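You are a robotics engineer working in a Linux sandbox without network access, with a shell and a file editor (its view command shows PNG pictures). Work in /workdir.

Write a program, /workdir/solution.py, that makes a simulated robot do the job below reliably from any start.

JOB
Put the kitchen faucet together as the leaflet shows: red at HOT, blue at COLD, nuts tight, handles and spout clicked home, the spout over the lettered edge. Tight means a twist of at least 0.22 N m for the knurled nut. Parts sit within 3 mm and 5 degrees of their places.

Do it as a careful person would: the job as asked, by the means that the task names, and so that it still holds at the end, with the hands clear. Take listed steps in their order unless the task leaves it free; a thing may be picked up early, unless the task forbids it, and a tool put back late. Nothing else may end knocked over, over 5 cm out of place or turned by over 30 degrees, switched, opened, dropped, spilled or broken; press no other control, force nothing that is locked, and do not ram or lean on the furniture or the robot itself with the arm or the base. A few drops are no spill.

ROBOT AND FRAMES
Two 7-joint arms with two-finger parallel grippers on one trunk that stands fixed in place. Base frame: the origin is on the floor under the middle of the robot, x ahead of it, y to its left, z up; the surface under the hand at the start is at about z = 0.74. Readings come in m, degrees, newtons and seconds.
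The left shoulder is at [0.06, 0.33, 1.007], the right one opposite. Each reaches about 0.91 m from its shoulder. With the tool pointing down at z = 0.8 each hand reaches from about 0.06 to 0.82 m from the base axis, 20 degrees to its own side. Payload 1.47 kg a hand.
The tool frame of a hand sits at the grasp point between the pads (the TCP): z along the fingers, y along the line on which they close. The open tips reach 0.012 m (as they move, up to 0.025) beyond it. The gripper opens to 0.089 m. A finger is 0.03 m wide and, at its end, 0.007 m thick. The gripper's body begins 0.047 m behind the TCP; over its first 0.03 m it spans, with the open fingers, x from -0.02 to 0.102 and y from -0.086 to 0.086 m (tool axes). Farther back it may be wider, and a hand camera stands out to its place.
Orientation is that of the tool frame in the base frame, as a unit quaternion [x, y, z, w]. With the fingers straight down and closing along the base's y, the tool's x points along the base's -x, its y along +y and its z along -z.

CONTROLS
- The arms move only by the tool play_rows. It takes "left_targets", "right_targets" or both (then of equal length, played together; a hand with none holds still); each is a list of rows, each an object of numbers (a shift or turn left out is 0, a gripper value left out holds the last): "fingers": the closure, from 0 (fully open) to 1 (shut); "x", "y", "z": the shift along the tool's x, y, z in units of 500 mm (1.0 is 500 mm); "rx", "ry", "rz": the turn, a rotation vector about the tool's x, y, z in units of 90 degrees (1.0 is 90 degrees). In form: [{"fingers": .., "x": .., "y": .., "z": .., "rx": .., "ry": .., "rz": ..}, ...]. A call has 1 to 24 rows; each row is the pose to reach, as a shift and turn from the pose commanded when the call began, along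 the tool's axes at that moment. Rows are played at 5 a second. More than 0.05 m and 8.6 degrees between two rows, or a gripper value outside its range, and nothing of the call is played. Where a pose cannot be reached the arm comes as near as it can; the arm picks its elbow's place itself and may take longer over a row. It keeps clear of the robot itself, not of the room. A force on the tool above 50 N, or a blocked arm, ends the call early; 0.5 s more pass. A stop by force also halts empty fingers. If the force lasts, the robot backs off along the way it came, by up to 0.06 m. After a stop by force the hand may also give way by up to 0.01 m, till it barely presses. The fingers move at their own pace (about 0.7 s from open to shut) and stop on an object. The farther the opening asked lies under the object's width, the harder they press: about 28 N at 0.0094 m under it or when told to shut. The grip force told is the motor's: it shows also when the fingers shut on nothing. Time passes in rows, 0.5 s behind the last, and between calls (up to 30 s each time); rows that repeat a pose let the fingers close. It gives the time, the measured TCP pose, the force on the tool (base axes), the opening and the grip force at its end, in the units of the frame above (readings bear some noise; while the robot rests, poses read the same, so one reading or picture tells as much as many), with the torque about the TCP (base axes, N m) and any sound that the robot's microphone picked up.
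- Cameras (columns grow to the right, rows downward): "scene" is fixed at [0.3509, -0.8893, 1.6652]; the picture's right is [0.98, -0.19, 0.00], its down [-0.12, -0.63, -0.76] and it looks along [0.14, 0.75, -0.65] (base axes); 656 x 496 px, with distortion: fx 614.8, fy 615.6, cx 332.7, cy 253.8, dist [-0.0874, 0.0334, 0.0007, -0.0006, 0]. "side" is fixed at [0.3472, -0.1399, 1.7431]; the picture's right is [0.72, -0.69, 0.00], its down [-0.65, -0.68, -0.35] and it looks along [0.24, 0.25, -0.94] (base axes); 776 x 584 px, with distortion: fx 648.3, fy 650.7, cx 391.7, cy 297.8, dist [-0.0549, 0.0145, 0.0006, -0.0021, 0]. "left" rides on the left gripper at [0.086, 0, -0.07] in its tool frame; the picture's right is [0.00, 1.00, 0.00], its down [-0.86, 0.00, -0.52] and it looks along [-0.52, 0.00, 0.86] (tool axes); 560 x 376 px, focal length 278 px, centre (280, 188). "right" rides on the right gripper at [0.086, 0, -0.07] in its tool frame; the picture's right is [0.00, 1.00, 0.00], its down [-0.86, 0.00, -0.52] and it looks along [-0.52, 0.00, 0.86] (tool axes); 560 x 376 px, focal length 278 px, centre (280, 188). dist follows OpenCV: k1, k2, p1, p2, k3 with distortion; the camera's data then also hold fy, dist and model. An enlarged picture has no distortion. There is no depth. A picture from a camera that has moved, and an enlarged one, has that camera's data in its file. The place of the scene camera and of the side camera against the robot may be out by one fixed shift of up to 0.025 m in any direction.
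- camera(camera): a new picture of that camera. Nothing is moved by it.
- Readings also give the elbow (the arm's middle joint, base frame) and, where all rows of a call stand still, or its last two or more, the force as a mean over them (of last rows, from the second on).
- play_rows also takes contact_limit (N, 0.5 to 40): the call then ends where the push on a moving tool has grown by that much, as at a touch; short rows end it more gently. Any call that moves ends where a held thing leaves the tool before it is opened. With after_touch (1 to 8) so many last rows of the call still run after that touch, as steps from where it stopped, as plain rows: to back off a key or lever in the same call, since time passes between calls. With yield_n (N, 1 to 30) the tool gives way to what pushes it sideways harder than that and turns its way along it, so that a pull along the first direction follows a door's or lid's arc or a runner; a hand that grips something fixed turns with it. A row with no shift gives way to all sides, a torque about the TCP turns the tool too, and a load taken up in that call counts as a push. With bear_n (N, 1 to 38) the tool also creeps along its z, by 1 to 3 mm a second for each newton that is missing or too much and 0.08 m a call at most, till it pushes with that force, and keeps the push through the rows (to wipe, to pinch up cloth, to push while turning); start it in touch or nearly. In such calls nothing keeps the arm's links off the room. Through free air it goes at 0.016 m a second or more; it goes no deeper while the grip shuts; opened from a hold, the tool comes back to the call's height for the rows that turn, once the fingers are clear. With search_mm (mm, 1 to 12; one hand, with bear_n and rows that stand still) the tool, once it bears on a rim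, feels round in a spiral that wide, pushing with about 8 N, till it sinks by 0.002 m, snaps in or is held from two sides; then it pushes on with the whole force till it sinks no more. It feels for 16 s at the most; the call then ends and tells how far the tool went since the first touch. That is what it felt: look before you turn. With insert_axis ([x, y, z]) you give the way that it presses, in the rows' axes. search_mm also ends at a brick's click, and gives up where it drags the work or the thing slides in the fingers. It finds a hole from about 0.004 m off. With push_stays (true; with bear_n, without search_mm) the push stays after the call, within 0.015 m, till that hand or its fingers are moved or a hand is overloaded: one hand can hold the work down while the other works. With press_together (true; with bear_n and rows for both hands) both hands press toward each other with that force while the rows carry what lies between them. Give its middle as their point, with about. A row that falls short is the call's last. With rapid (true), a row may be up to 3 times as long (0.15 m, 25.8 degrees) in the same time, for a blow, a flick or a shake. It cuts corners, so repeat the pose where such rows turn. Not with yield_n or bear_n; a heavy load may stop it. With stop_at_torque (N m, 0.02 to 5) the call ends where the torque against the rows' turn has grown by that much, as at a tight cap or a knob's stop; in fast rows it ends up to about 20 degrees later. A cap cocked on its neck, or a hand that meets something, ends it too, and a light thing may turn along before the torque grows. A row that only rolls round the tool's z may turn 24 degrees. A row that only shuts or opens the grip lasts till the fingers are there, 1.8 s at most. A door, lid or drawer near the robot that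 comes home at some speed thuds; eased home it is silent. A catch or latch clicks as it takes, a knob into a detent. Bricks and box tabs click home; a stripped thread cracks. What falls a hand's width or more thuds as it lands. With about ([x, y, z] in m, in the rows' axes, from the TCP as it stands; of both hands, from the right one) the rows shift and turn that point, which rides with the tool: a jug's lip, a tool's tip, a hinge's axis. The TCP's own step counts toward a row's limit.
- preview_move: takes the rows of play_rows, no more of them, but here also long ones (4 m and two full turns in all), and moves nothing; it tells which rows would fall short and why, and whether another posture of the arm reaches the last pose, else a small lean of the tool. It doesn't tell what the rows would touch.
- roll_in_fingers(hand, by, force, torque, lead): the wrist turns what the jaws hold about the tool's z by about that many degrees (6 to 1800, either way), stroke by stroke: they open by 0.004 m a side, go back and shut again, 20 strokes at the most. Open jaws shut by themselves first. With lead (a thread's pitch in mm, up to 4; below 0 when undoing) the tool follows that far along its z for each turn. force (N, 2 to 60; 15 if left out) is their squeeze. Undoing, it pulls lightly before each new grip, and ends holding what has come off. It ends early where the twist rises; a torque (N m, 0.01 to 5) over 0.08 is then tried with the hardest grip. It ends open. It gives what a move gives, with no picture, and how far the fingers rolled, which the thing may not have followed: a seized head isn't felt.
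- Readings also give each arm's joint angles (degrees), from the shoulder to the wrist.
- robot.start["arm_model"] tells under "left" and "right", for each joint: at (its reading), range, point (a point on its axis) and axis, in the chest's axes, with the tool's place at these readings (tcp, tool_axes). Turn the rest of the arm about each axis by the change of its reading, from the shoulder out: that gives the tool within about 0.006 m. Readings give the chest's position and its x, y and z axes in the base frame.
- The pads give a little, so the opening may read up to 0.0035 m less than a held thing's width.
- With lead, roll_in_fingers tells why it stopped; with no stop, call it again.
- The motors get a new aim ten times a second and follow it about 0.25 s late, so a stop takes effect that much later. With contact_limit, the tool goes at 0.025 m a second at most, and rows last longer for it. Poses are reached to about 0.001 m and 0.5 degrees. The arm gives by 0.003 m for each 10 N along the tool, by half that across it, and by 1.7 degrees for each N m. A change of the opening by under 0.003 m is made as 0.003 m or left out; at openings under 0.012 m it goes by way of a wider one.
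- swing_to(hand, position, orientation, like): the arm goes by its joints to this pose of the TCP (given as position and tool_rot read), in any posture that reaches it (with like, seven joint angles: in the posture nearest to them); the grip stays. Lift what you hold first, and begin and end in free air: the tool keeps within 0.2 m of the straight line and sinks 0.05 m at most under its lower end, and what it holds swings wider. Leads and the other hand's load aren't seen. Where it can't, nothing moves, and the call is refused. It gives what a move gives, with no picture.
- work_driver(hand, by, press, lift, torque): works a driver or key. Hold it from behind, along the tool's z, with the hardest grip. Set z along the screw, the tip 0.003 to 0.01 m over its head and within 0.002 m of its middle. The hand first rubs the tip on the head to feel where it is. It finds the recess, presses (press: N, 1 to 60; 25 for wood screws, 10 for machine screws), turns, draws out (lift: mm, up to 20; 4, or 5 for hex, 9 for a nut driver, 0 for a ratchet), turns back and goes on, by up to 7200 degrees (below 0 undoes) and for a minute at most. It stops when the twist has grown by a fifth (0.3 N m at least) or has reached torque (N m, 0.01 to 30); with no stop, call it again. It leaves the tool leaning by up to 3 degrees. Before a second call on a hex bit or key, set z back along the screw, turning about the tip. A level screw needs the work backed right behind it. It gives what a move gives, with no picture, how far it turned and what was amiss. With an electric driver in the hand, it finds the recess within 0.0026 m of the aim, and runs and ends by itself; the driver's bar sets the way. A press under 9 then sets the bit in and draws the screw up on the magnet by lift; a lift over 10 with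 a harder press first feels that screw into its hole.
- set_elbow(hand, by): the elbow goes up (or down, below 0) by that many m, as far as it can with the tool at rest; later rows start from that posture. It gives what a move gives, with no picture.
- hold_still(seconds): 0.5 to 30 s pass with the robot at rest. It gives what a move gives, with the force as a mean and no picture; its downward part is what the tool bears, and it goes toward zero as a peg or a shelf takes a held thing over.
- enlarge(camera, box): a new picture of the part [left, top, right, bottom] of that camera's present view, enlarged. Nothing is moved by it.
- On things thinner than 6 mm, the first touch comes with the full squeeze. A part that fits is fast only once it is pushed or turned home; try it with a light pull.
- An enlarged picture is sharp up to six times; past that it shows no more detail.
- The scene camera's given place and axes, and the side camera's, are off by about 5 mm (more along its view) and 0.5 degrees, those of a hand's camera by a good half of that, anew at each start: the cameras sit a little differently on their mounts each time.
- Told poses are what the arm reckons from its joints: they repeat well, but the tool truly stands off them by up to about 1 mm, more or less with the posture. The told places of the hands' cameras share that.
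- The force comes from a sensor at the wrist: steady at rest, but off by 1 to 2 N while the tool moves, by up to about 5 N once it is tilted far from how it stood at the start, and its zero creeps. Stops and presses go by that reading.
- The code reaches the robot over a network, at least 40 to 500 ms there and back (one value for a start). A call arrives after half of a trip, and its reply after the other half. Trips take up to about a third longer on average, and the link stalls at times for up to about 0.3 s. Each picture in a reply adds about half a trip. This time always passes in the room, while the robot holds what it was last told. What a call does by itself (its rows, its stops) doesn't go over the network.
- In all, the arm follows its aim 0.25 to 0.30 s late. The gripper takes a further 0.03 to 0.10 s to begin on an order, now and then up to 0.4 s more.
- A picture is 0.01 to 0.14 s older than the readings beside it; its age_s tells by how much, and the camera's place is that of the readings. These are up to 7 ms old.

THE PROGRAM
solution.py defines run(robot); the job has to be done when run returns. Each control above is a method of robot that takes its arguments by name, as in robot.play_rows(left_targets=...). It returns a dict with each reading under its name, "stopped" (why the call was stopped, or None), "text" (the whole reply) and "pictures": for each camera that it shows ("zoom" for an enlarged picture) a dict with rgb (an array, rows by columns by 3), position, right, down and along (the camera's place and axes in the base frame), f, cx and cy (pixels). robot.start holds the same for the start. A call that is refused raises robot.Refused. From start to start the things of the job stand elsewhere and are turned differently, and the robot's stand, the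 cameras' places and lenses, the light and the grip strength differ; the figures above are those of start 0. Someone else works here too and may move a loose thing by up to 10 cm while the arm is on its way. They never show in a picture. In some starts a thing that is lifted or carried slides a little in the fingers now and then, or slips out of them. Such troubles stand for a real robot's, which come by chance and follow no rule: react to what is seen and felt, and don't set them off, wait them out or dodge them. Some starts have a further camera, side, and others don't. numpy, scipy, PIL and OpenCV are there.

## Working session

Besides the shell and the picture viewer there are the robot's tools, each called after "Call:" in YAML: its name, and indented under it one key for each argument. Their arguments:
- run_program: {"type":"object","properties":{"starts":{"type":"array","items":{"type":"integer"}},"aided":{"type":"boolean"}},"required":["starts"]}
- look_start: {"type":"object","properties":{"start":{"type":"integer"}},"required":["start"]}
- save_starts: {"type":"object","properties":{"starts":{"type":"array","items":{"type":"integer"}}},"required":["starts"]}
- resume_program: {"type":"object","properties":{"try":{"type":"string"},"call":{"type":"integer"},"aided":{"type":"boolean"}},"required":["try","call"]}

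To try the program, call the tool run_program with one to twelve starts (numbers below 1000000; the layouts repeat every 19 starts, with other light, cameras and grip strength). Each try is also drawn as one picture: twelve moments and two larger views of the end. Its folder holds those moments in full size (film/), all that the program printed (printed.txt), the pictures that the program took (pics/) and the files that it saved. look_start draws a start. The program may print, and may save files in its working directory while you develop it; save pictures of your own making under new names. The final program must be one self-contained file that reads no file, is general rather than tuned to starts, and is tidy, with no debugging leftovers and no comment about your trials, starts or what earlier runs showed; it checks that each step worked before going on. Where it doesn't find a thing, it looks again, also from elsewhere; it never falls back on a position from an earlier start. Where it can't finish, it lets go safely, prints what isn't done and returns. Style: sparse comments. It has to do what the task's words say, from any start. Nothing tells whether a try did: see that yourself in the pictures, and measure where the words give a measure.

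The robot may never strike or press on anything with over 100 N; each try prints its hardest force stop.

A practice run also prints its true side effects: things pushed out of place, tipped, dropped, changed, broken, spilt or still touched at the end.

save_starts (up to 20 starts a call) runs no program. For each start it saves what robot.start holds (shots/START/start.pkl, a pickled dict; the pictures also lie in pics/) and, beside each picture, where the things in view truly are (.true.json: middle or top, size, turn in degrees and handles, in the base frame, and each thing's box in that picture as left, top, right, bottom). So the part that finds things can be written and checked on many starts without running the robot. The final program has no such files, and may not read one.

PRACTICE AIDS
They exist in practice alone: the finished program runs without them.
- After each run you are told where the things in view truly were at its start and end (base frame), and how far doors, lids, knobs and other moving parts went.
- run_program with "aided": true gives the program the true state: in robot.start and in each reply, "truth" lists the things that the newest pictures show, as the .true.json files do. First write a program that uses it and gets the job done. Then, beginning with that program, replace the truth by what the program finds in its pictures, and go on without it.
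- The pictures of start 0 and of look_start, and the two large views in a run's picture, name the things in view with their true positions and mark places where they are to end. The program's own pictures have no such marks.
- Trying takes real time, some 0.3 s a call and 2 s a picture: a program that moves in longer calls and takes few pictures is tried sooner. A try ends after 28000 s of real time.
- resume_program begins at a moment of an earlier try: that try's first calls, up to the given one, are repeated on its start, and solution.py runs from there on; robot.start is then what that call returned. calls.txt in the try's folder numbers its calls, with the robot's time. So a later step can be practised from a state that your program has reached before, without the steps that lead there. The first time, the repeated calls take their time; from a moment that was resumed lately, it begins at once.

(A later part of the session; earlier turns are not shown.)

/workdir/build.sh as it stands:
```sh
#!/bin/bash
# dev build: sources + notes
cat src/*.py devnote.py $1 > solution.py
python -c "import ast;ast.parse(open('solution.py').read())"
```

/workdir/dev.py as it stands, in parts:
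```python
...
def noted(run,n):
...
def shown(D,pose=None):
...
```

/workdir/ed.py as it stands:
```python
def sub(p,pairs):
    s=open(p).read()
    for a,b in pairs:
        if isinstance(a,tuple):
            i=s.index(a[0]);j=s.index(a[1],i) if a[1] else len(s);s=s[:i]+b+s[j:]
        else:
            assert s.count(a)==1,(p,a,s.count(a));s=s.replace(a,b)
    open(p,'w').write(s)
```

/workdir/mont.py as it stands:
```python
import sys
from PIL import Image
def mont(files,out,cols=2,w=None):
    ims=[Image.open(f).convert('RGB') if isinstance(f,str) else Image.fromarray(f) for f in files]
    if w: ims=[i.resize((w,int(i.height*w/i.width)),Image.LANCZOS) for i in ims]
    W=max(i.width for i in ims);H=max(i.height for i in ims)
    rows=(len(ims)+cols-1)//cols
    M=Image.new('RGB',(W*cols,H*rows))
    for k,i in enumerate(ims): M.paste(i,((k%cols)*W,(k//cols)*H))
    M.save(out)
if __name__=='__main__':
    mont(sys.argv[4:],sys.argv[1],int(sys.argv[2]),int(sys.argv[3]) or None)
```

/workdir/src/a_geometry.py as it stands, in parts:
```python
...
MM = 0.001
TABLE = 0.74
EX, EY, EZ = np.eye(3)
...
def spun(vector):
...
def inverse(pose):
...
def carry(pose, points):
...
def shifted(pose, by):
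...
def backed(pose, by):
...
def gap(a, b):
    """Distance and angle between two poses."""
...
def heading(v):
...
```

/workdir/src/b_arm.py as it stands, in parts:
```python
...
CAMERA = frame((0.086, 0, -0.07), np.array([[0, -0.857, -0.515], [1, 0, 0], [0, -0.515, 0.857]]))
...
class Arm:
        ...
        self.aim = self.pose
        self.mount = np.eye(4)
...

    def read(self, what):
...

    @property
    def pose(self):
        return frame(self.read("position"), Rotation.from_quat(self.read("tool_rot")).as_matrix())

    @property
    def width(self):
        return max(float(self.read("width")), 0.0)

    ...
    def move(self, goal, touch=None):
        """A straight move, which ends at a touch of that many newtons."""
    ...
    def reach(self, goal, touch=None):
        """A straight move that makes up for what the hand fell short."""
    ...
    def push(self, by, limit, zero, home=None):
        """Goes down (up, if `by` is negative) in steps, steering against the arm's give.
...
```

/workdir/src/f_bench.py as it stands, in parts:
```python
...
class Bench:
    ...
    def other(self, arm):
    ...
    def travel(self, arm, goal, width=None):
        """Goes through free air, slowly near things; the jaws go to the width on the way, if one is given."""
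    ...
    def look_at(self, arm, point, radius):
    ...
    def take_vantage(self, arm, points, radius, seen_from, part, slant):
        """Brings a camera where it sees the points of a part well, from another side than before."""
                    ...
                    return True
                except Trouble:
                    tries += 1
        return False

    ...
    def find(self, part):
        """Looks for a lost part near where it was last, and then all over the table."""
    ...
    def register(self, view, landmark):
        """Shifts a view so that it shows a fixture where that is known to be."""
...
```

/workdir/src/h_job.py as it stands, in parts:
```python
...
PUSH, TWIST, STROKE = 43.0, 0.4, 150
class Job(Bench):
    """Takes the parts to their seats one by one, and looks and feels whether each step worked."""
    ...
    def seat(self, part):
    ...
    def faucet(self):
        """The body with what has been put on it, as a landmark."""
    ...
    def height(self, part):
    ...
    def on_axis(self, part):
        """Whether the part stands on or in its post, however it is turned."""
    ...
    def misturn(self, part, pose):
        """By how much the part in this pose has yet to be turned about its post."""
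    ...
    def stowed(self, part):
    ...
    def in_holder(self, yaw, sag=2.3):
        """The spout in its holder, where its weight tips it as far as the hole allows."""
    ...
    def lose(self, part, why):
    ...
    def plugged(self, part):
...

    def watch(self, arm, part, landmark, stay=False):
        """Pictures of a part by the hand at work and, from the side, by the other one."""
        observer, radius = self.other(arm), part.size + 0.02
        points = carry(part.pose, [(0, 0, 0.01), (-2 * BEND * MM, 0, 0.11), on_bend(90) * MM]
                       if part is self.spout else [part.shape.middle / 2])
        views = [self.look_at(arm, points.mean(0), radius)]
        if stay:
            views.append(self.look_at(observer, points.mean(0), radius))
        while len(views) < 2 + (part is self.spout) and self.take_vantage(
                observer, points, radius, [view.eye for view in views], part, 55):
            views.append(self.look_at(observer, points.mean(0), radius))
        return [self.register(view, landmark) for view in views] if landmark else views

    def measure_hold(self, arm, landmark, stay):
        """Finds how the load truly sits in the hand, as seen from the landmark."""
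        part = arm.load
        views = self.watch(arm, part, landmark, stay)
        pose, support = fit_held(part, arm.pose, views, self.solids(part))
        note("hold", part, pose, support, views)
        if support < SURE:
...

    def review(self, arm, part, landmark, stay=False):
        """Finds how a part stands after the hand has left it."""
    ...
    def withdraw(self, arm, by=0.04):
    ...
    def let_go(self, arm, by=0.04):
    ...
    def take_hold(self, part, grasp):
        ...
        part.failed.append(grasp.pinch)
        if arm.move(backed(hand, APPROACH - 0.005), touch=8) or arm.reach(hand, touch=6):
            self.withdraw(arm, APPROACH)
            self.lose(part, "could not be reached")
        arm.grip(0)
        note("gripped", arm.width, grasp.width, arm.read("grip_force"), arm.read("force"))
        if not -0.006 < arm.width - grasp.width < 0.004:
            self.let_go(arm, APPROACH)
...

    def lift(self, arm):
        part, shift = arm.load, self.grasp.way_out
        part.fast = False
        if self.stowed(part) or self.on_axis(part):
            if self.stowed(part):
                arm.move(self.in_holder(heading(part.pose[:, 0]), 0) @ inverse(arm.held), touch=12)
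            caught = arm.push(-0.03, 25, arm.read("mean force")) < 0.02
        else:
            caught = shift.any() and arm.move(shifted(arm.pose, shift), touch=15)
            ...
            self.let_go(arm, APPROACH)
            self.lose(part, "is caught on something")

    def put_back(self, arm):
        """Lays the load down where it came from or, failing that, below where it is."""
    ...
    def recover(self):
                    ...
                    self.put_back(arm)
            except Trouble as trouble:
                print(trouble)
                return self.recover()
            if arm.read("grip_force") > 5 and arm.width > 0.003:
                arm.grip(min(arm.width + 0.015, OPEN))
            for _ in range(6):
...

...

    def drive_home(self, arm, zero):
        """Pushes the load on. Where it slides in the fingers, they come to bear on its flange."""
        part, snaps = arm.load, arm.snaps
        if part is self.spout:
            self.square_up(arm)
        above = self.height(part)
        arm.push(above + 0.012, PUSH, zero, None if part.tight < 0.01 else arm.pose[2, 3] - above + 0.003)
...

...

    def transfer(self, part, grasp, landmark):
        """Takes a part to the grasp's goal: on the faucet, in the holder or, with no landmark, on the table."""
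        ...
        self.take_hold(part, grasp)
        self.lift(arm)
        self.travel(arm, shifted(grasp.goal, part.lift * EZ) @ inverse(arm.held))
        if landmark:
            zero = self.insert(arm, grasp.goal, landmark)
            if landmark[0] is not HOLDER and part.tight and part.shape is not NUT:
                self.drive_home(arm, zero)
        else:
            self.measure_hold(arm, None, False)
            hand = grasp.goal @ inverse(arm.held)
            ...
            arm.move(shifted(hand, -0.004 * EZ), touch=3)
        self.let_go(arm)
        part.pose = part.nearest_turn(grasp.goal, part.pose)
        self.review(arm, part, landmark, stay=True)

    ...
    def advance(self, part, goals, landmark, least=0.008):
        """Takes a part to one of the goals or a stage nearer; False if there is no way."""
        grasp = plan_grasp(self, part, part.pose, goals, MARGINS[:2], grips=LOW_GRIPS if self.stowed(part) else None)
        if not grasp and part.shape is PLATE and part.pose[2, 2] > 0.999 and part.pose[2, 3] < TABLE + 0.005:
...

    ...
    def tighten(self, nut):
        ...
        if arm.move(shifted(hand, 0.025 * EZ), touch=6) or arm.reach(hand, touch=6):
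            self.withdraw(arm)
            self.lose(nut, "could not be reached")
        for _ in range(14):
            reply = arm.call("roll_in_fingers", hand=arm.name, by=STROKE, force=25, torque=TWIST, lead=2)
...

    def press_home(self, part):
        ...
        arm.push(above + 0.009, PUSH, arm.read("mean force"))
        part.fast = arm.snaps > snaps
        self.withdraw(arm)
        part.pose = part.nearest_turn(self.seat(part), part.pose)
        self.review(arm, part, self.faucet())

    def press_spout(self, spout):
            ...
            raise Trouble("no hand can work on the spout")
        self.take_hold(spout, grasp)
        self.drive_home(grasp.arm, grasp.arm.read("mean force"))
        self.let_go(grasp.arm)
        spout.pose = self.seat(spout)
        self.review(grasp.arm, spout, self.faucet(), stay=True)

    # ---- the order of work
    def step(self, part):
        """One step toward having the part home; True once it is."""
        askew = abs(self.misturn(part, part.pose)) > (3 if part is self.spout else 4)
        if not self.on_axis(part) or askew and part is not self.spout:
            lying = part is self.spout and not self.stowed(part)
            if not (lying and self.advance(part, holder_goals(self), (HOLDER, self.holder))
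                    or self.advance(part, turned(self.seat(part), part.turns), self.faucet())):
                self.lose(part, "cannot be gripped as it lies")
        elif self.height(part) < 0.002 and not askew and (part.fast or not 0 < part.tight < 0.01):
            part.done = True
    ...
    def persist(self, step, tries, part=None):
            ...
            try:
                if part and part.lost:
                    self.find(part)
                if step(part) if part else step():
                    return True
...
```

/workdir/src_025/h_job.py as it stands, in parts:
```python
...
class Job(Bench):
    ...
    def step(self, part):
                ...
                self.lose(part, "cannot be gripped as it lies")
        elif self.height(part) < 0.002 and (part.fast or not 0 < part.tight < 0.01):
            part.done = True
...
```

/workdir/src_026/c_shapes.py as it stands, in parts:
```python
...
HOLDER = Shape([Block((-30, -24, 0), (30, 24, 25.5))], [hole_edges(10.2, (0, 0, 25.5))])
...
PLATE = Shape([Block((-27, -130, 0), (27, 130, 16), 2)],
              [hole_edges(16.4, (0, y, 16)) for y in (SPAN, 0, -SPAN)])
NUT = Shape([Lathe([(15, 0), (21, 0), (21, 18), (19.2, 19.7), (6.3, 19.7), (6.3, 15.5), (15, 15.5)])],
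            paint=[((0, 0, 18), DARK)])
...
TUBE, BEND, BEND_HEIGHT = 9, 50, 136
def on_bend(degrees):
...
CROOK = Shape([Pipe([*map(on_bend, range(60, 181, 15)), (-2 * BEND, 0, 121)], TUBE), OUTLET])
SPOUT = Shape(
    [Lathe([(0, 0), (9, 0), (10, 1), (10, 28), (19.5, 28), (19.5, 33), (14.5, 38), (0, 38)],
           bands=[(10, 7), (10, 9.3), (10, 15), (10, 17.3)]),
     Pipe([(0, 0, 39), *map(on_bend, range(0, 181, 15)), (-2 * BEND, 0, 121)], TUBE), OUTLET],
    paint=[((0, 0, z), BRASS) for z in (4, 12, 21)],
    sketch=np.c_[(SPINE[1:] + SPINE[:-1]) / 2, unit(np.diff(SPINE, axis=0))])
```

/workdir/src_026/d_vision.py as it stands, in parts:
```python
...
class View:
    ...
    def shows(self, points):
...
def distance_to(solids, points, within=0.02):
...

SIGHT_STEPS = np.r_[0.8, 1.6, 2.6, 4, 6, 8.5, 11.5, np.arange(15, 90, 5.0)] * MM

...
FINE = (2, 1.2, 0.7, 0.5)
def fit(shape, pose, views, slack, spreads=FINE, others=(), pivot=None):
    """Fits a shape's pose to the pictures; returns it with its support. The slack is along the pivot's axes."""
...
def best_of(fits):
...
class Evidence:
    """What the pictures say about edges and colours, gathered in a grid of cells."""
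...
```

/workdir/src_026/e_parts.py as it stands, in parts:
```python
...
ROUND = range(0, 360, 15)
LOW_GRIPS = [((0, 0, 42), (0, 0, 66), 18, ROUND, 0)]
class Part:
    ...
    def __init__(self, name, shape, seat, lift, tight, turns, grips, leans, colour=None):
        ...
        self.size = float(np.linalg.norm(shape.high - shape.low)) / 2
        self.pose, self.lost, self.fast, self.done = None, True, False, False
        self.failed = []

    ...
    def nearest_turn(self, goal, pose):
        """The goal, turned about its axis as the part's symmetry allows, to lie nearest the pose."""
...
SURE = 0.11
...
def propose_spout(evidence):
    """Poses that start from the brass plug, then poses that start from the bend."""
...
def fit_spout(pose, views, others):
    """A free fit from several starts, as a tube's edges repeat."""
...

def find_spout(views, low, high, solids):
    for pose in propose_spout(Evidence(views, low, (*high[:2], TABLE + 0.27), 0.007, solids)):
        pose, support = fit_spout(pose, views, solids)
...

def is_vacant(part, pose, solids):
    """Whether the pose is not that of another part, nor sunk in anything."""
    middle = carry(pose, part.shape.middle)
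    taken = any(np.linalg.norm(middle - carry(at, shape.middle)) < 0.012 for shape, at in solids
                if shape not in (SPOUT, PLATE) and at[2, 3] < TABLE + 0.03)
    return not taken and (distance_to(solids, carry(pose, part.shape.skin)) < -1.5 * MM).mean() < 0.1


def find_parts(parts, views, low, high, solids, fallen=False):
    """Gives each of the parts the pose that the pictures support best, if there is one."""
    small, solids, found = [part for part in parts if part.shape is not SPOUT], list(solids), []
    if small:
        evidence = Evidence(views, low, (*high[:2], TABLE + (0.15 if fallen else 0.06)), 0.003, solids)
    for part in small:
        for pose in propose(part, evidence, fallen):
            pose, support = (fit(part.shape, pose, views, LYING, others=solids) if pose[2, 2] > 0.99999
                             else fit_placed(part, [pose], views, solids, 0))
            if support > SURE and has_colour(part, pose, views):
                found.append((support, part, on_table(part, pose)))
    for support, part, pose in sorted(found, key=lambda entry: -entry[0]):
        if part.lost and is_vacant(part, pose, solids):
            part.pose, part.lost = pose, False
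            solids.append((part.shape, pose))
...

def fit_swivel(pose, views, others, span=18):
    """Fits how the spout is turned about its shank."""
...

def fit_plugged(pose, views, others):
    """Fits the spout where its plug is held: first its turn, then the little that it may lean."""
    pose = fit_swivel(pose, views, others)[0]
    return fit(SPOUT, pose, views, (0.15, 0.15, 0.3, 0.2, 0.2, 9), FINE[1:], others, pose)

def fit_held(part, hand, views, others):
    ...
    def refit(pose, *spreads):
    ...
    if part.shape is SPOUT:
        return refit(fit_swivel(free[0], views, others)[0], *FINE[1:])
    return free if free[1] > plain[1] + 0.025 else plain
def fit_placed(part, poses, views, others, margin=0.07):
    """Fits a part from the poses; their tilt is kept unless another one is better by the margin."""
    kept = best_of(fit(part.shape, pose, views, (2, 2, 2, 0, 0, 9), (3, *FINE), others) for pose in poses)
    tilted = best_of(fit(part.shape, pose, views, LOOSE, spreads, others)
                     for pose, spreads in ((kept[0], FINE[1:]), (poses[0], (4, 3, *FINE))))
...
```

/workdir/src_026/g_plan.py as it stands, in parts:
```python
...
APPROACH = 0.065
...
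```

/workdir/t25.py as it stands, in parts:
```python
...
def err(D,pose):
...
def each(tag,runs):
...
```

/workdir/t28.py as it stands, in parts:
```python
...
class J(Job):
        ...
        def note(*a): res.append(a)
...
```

```bash
cd /workdir && sed -n 80,120p dev.py; cat > t30.py <<'E'
from t25 import *
runs=[r[5:] for r in sorted(glob.glob('runs/026_start*'))][int(sys.argv[1])::2]
for run,n,D in each('',runs):
    if D['name']!='spout' or D['tag'] not in('review','square') or D['prior'][2,2]<0.9: continue
    V,O=D['views'],D['others'];pr=D['prior']
    if pr[2,3]>0.78: pr=D['body']@D['part'].seat
    else: pr=D['pose']
    q,s=fit_swivel(pr,V,O);q2,s2=fit_plugged(pr,V,O)
    print(run[4:],n,D['tag'],len(V),'crook %.2f'%s,err(D,q),'| all %.2f'%s2,err(D,q2),flush=True)
E
(python t30.py 0 > o1.txt & python t30.py 1 > o2.txt; wait); cat o1.txt o2.txt
```

```text
    r=FakeRobot();r.start=st;b=Bench(r);b.body=B;b.holder=B@frame([0.05,-0.225,0]);b.rack=B@frame([0,0.225,0])
    b.fixed=[(BODY,B),(HOLDER,b.holder),(RACK,b.rack),(Shape([Block(l[0]/MM,l[1]/MM)]),l[2])];b.cloth=Balls(W['cloth'])
    for p,q in zip(b.parts,W['poses']): p.pose=q;p.lost=False
    b.map_table()
    return b
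def note(*a): pass
def noted(run,n):
    D=pickle.load(open(glob.glob(f'/workdir/runs/{run}/n{n:03d}.pkl')[0],'rb'));V=[]
    for w in D['views']:
        v=View.__new__(View);w.pop('clear',None);v.__dict__.update(w);v.free=v.free if v.free.dtype==np.uint16 else (v.free.astype(np.float32)*1000).astype(np.uint16);V.append(v)
    D['views']=V;P=make_parts();D['part']=[p for p in P if p.name==D['name']][0]
    D['others']=[(BODY,D['body']),(HOLDER,D['holder'])]+[(p.shape,q) for p,q in zip(P,D['poses']) if q is not None and p.name!=D['name']]
    return D
def shown(D,pose=None):
    out=[]
    for v in D['views']:
        im=overlay(v,[(D['part'].shape,D['pose'] if pose is None else pose)],others=D['others'])
        im[v.clear==0]=im[v.clear==0]*0.7+np.array([60,0,0]);out.append(im)
    return out
start0 2 review 3 crook 0.25  1.4  0.0  0.3 y-0.0 t-0.5 | all 0.35  1.3  0.1  0.2 y 0.1 t-0.4
start40 5 review 2 crook 0.25  0.1  0.4  0.5 y 0.4 t-0.5 | all 0.30  0.1  0.6  0.6 y 0.5 t-0.4
start40 40 square 3 crook 0.26 -0.4  1.5  1.5 y-1.0 t 0.0 | all 0.29 -0.4  1.2  1.2 y-0.7 t 0.0
start40 41 review 3 crook 0.26  0.5  0.8  0.8 y-0.2 t 0.0 | all 0.25  0.5  0.9  1.1 y-0.2 t 0.0
start42 3 review 3 crook 0.32  0.4 -0.7  1.2 y-0.4 t-0.6 | all 0.33  0.3 -0.6  1.0 y-0.1 t-0.5
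start42 35 square 3 crook 0.23  0.8 -0.3  1.6 y 0.7 t 0.0 | all 0.27  0.5 -0.2  1.3 y 0.7 t 0.2
start42 36 review 3 crook 0.20  0.9 -0.2  0.8 y-0.5 t 0.0 | all 0.21  1.0 -0.2  1.1 y-0.5 t 0.1
start42 38 review 3 crook 0.05 -4.9  9.4 -0.3 y-13.8 t-3.0 | all 0.11 -4.5  9.4 -0.2 y-13.7 t-2.8
start46 3 review 2 crook 0.22  1.1  0.2  0.1 y 0.9 t 0.2 | all 0.33  1.0  0.1 -0.0 y 0.9 t 0.1
start46 37 square 2 crook 0.28  0.2  0.1  1.7 y 0.2 t 0.0 | all 0.15  0.2  0.2  1.7 y 0.7 t 0.3
start46 38 review 2 crook 0.11 -3.0 -13.7  0.7 y17.9 t 0.0 | all 0.17 -3.4 -13.5  0.5 y18.1 t 0.2
start39 4 review 3 crook 0.09  0.9 -0.6  0.4 y-0.1 t-0.6 | all 0.31  0.9 -0.5  0.4 y-0.1 t-0.6
start39 33 square 3 crook 0.19  1.1  0.0  1.9 y 0.2 t 0.0 | all 0.24  1.0  0.2  2.0 y 0.1 t 0.0
start39 34 review 3 crook 0.16  0.1  0.0  0.7 y 0.3 t 0.0 | all 0.21  0.0 -0.1  0.9 y 0.1 t 0.1
start41 2 review 2 crook 0.17  0.2 -0.6  0.4 y 0.1 t-0.6 | all 0.35  0.1 -0.4  0.3 y 0.0 t-0.5
start41 34 square 2 crook 0.00 -1.5 -13.9  1.7 y18.0 t 0.0 | all 0.03 -1.5 -13.7  1.7 y18.1 t 0.1
start41 35 square 2 crook 0.00 -1.5 -13.9  1.7 y18.0 t 0.0 | all 0.01 -1.5 -13.8  1.7 y18.0 t 0.0
start41 36 square 2 crook 0.00 -1.5 -13.9  1.7 y18.0 t 0.0 | all 0.03 -1.5 -13.8  1.7 y18.0 t 0.0
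start41 37 review 3 crook 0.20 -0.2  0.4  0.8 y-0.3 t 0.0 | all 0.21 -0.2  0.5  1.0 y-0.1 t 0.1
start43 3 review 3 crook 0.31 -1.3 -0.2  1.4 y-0.4 t 0.7 | all 0.29 -1.4 -0.2  1.3 y-0.4 t 0.7
start43 33 square 3 crook 0.19 -0.7  0.7  1.5 y-0.4 t 0.0 | all 0.27 -0.5  0.6  0.9 y-0.6 t 0.2
start43 34 review 3 crook 0.25 -0.8 -0.3  0.8 y-0.4 t 0.0 | all 0.23 -0.8 -0.3  0.8 y-0.5 t 0.1
start48 2 review 3 crook 0.25 -0.4 -1.1  0.8 y-0.7 t-0.5 | all 0.34 -0.4 -1.0  0.6 y-0.5 t-0.4
start48 34 square 3 crook 0.02 -1.8 -9.0  0.7 y 8.7 t-2.0 | all 0.09 -1.1 -8.4  1.0 y 8.7 t-1.6
start48 35 square 3 crook 0.03 -1.4 -1.3  0.7 y-0.5 t-2.0 | all 0.24  0.4 -0.4  1.1 y-0.1 t-0.9
start48 36 square 3 crook 0.07 -2.3  1.2  0.8 y-3.7 t-2.0 | all 0.16 -1.7  1.3  1.2 y-3.7 t-1.6
start48 37 review 3 crook 0.15  0.5 -0.0  0.8 y-0.2 t 0.0 | all 0.24  0.7  0.1  1.2 y-0.4 t 0.1
start48 39 square 3 crook 0.20  0.5  0.2  0.7 y-0.3 t 0.0 | all 0.21  0.3  0.0  0.3 y-0.6 t 0.2
start48 40 square 3 crook 0.25  0.6  0.2  0.8 y-0.4 t 0.0 | all 0.20  0.7  0.1  0.7 y-0.8 t 0.2
start48 41 square 3 crook 0.23  0.6  0.2  0.8 y-0.4 t 0.0 | all 0.19  0.7  0.2  0.6 y-0.7 t 0.2
start48 42 review 3 crook 0.17  0.5  0.3  0.8 y-0.5 t 0.0 | all 0.24  0.3  0.1  0.4 y-0.7 t 0.2
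start48 44 square 3 crook 0.20  0.5  0.2  0.7 y-0.4 t 0.0 | all 0.21  0.4  0.1  0.3 y-0.7 t 0.1
start48 45 square 3 crook 0.26  0.6  0.2  0.7 y-0.4 t 0.0 | all 0.20  0.6  0.1  0.5 y-0.7 t 0.1
start48 46 square 3 crook 0.26  0.6  0.2  0.8 y-0.4 t 0.0 | all 0.21  0.6  0.3  0.5 y-0.5 t 0.1
start48 47 review 2 crook 0.11  0.5  0.3  0.7 y-0.5 t 0.0 | all 0.19  0.1  0.2  0.3 y-0.8 t 0.3
```

```bash
cd /workdir && cat > t31.py <<'E'
from t25 import *
ims=[]
D=noted('026_start46',38);seat=D['body']@D['part'].seat;ims+=shown(D,seat)
print([(y,round(fit(CROOK,seat@spun(EZ*y),D['views'],(0.1,0.1,0.2,0.05,0.05,20),(3,*FINE),D['others'],seat)[1],2)) for y in range(-18,19,6)])
D=noted('026_start40',33);ims+=shown(D)[:2]
p=D['part'];V=D['views'];O=D['others']
for sp in ((3,*FINE),FINE,FINE[1:]):
  q,s=fit(p.shape,D['prior'],V,(2,2,2,0,0,9),sp,O);print(s,err(D,q))
D=noted('026_start39',4);ims+=shown(D)[:2]
mont(ims,'v/a.png',3,520)
E
python t31.py
```

```text
[(-18, 0.11), (-12, 0.01), (-6, 0.08), (0, 0.06), (6, 0.06), (12, 0.05), (18, 0.01)]
0.10389191156716865 -0.8  1.8  3.1 y 0.0 t 0.0
0.04233315828373029 -0.4  1.3  3.1 y 0.0 t 0.0
0.42083667833915395  0.9  0.6  0.7 y 0.0 t 0.0
```

View /workdir/v/a.png

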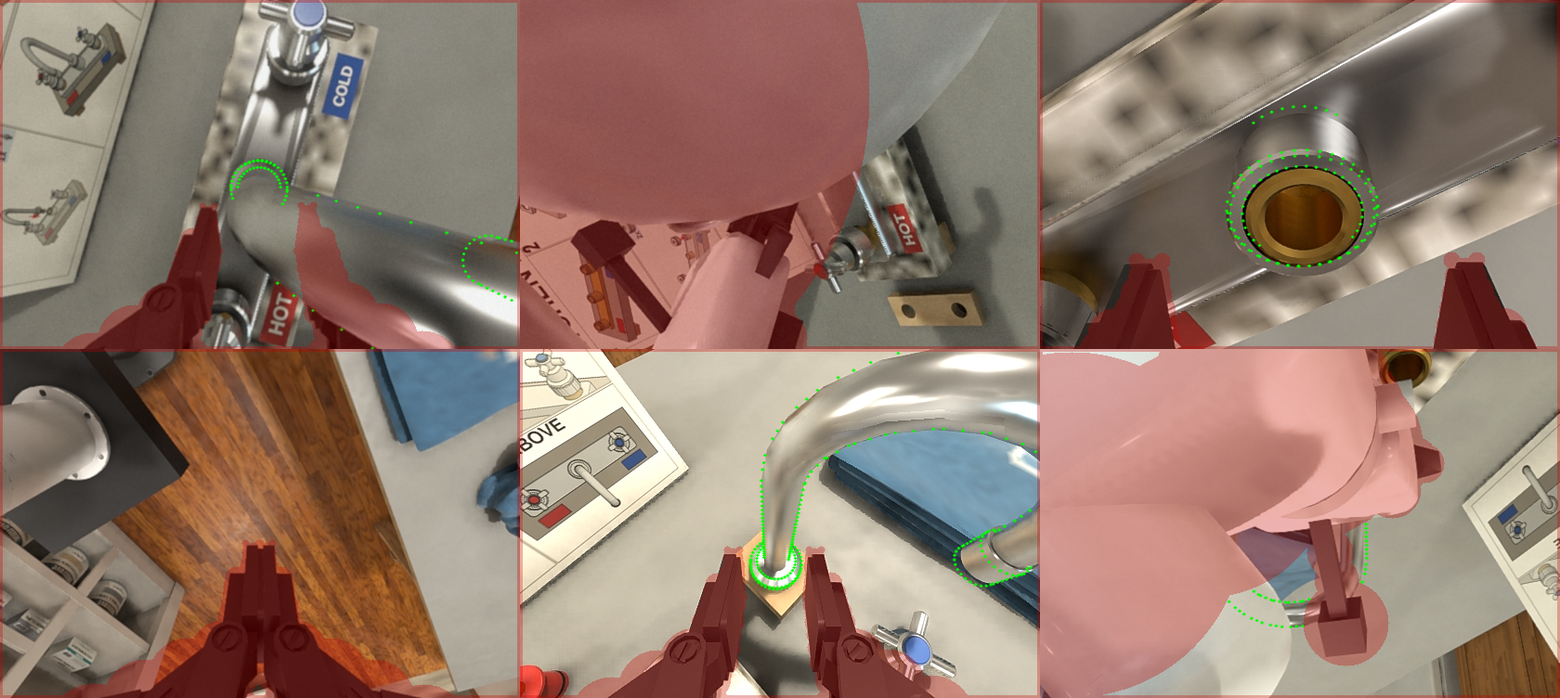

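```bash
cd /workdir && python - <<'E'
from ed import sub
sub('src/d_vision.py',[("np.arange(15, 90, 5.0)] * MM","np.arange(15, 80, 5.0), np.arange(80, 200, 12.0)] * MM")])
sub('src/e_parts.py',[
(("def find_spout(views","def find_parts("),'''def is_vacant(part, pose, solids):
    """Whether the pose is not that of another part, nor sunk in anything, a plug's hole apart."""
    middle, skin = carry(pose, part.shape.middle), carry(pose, part.shape.skin)
    taken = any(np.linalg.norm(middle - carry(at, shape.middle)) < 0.012 for shape, at in solids
                if shape not in (SPOUT, PLATE) and at[2, 3] < TABLE + 0.03)
    if part.turns is ROUND and part.colour is not None or part.shape is SPOUT:
        skin = skin[part.shape.skin[:, 2] > 0.026]
    return not taken and (distance_to(solids, skin) < -1.5 * MM).mean() < 0.1


def find_spout(spout, views, low, high, solids):
    best, least = None, SURE + 0.04
    for pose in propose_spout(Evidence(views, low, (*high[:2], TABLE + 0.27), 0.007, solids)):
        pose, support = fit_spout(pose, views, solids)
        if support > least and is_vacant(spout, pose, solids):
            best, least = pose, support
        if least > SURE + 0.1:
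            break
    return best


'''),
("find_spout(views, low, high, solids)\n        if pose","find_spout(part, views, low, high, solids)\n        if pose"),
(("def fit_swivel(","def fit_plugged("),'''def fit_swivel(pose, views, others):
    """Fits how the spout is turned about its shank; a great change needs more support."""
    fits = [(*fit(CROOK, pose @ spun(EZ * yaw), views, (0.1, 0.1, 0.2, 0.05, 0.05, 20), (3, *FINE), others, pose),)
            for yaw in range(-18, 19, 6)]
    return max(fits, key=lambda each: each[1] - 0.004 * gap(each[0], pose)[1])[0]


'''),
("    pose = fit_swivel(pose, views, others)[0]\n","    pose = fit_swivel(pose, views, others)\n"),
("refit(fit_swivel(free[0], views, others)[0], *FINE[1:])","refit(fit_swivel(free[0], views, others), *FINE[1:])"),
("""    kept = best_of(fit(part.shape, pose, views, (2, 2, 2, 0, 0, 9), (3, *FINE), others) for pose in poses)
""","""    kept = best_of(fit(part.shape, pose, views, (2, 2, 2, 0, 0, 9), spreads, others)
                   for pose in poses for spreads in (FINE[1:], (3, *FINE)))
"""),
("""        self.pose, self.lost, self.fast, self.done = None, True, False, False
        self.failed = []""","""        self.pose, self.lost, self.fast, self.done = None, True, False, False
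        self.failed, self.fittings = [], 0"""),
])
s=open('src/e_parts.py').read()
s=s.replace("[(*fit(CROOK, pose @ spun(EZ * yaw), views, (0.1, 0.1, 0.2, 0.05, 0.05, 20), (3, *FINE), others, pose),)\n","[fit(CROOK, pose @ spun(EZ * yaw), views, (0.1, 0.1, 0.2, 0.05, 0.05, 20), (3, *FINE), others, pose)\n")
open('src/e_parts.py','w').write(s)
sub('src/h_job.py',[
(("    def watch(self","    def measure_hold("),'''    def watch(self, arm, part, landmark, stay=False):
        """Pictures of a part by the hand at work and, from the side, by the other one."""
        observer, radius, tall = self.other(arm), part.size + 0.02, part is self.spout
        points = carry(part.pose, [(0, 0, 0.01), (-2 * BEND * MM, 0, 0.11), on_bend(90) * MM]
                       if tall else [part.shape.middle / 2])
        views = []
        if tall and not arm.load:
            self.take_vantage(arm, points, radius, [observer.eye], part, 55)
        for each in (arm, observer) if stay else (arm,):
            view = self.look_at(each, points.mean(0), radius)
            if each is arm or view.shows(carry(part.pose, part.shape.skin)).mean() > 0.3:
                views.append(view)
        for each in (observer,) if arm.load else (observer, arm):
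            while len(views) < 2 + tall and self.take_vantage(
                    each, points, radius, [view.eye for view in views], part, 55):
                views.append(self.look_at(each, points.mean(0), radius))
        return [self.register(view, landmark) for view in views] if landmark else views

'''),
('''        if arm.move(backed(hand, APPROACH - 0.005), touch=8) or arm.reach(hand, touch=6):
            self.withdraw(arm, APPROACH)
            self.lose(part, "could not be reached")
''','''        if arm.move(backed(hand, APPROACH - 0.005), touch=8) or arm.reach(hand, touch=6):
            if gap(arm.pose, hand)[0] > 0.004:
                self.withdraw(arm, APPROACH)
                self.lose(part, "could not be reached")
            arm.move(backed(arm.pose, MM))
'''),
('''        part, shift = arm.load, self.grasp.way_out
        part.fast = False
        if self.stowed(part) or self.on_axis(part):
            if self.stowed(part):
                arm.move(self.in_holder(heading(part.pose[:, 0]), 0) @ inverse(arm.held), touch=12)
            caught = arm.push(-0.03, 25, arm.read("mean force")) < 0.02
''','''        part, shift, snaps = arm.load, self.grasp.way_out, arm.snaps
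        if self.stowed(part) or self.on_axis(part):
            if self.stowed(part):
                arm.move(self.in_holder(heading(part.pose[:, 0]), 0) @ inverse(arm.held), touch=12)
            caught = arm.push(-0.03, PUSH if part.fast else 25, arm.read("mean force")) < 0.02
            part.fast = part.fast and arm.snaps == snaps
            caught = caught or part.fast
'''),
(("    def drive_home(self","    def transfer("),'''    def drive_home(self, arm, zero):
        """Pushes the load on. Where it slides in the fingers, they come to bear on its flange."""
        part, above = arm.load, self.height(arm.load)
        arm.push(above + 0.012, PUSH, zero, None if part.tight < 0.01 else arm.pose[2, 3] - above + 0.003)

'''),
('''        self.lift(arm)
        self.travel(arm, shifted(grasp.goal''','''        self.lift(arm)
        snaps = arm.snaps
        self.travel(arm, shifted(grasp.goal'''),
('''            if landmark[0] is not HOLDER and part.tight and part.shape is not NUT:
                self.drive_home(arm, zero)
''','''            if landmark[0] is not HOLDER and part.tight and part.shape is not NUT:
                part.fittings += 1
                self.drive_home(arm, zero)
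'''),
('''        self.let_go(arm)
        part.pose = part.nearest_turn(grasp.goal, part.pose)
''','''        self.let_go(arm)
        part.pose, part.fast = part.nearest_turn(grasp.goal, part.pose), arm.snaps > snaps
'''),
("grips=LOW_GRIPS if self.stowed(part) else None)","grips=LOW_GRIPS if self.plugged(part) else None)"),
('''        part.fast = arm.snaps > snaps
        self.withdraw(arm)
        part.pose = part.nearest_turn(self.seat(part), part.pose)
''','''        self.withdraw(arm)
        part.pose, part.fast = part.nearest_turn(self.seat(part), part.pose), arm.snaps > snaps
'''),
('''        self.take_hold(spout, grasp)
        self.drive_home(grasp.arm, grasp.arm.read("mean force"))
        self.let_go(grasp.arm)
        spout.pose = self.seat(spout)
        self.review(grasp.arm, spout, self.faucet(), stay=True)
''','''        arm, snaps = grasp.arm, grasp.arm.snaps
        self.take_hold(spout, grasp)
        self.drive_home(arm, arm.read("mean force"))
        self.let_go(arm)
        spout.pose, spout.fast = self.seat(spout), arm.snaps > snaps
        self.review(arm, spout, self.faucet())
'''),
('''        askew = abs(self.misturn(part, part.pose)) > (3 if part is self.spout else 4)
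        if not self.on_axis(part) or askew and part is not self.spout:
            lying = part is self.spout and not self.stowed(part)
''','''        askew = abs(self.misturn(part, part.pose)) > (3 if part is self.spout and part.fittings < 3 else 4.5)
        if askew or not self.on_axis(part):
            lying = part is self.spout and not self.plugged(part)
'''),
("elif self.height(part) < 0.002 and not askew and (part.fast","elif self.height(part) < 0.002 and (part.fast"),
('''                if part and part.lost:
                    self.find(part)
''','''                for each in self.parts:
                    if each.lost and (each is part or each.pose is not None):
                        self.find(each)
'''),
])
sub('src/b_arm.py',[('''    @property
    def width(self):''','''    @property
    def eye(self):
        return (self.pose @ CAMERA)[:3, 3]

    @property
    def width(self):''')])
sub('src/f_bench.py',[('''                except Trouble:
                    tries += 1
        return False''','''                except Trouble as trouble:
                    note("vantage", trouble)
                    tries += 1
        note("no vantage", arm.name, len(options), tries)
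        return False''')])
E
cat > x_askew.py <<'E'
# dev hook: the first fitting of the spout is turned by 6 degrees
_ins=Job.insert
def _in(self,arm,goal,landmark):
    if arm.load is self.spout and landmark[0] is not HOLDER and not self.spout.fittings: goal=goal@spun(EZ*6)
    return _ins(self,arm,goal,landmark)
Job.insert=_in
E
./build.sh x_askew.py; grep -n "Blocked" src/*; sed -n '/def leave/,$p' src/h_job.py
```

```text
    def leave(self):
        """Gets the hands empty and well away."""
        self.recover()
        for arm in self.arms:
            self.persist(lambda: self.park(arm) or True, 3)


def run(robot):
    job = Job(robot)
    try:
        job.work()
    except Hopeless as hopeless:
        print(hopeless)
    job.leave()
    undone = [part.name for part in job.parts if not part.done]
    print("not done: " + ", ".join(undone) if undone else "the faucet is together")
```

```bash
cd /workdir && python - <<'E'
from ed import sub
sub('src/h_job.py',[('''                for each in self.parts:
                    if each.lost and''','''                for each in self.parts if part else ():
                    if each.lost and'''),
('''            self.lose(part, "is caught on something")
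''','''            self.lose(part, "is caught on something")
        part.fast = False
''')])
E
./build.sh x_askew.py; python -m pyflakes solution.py 2>/dev/null | head
```

```text
(no output)
```

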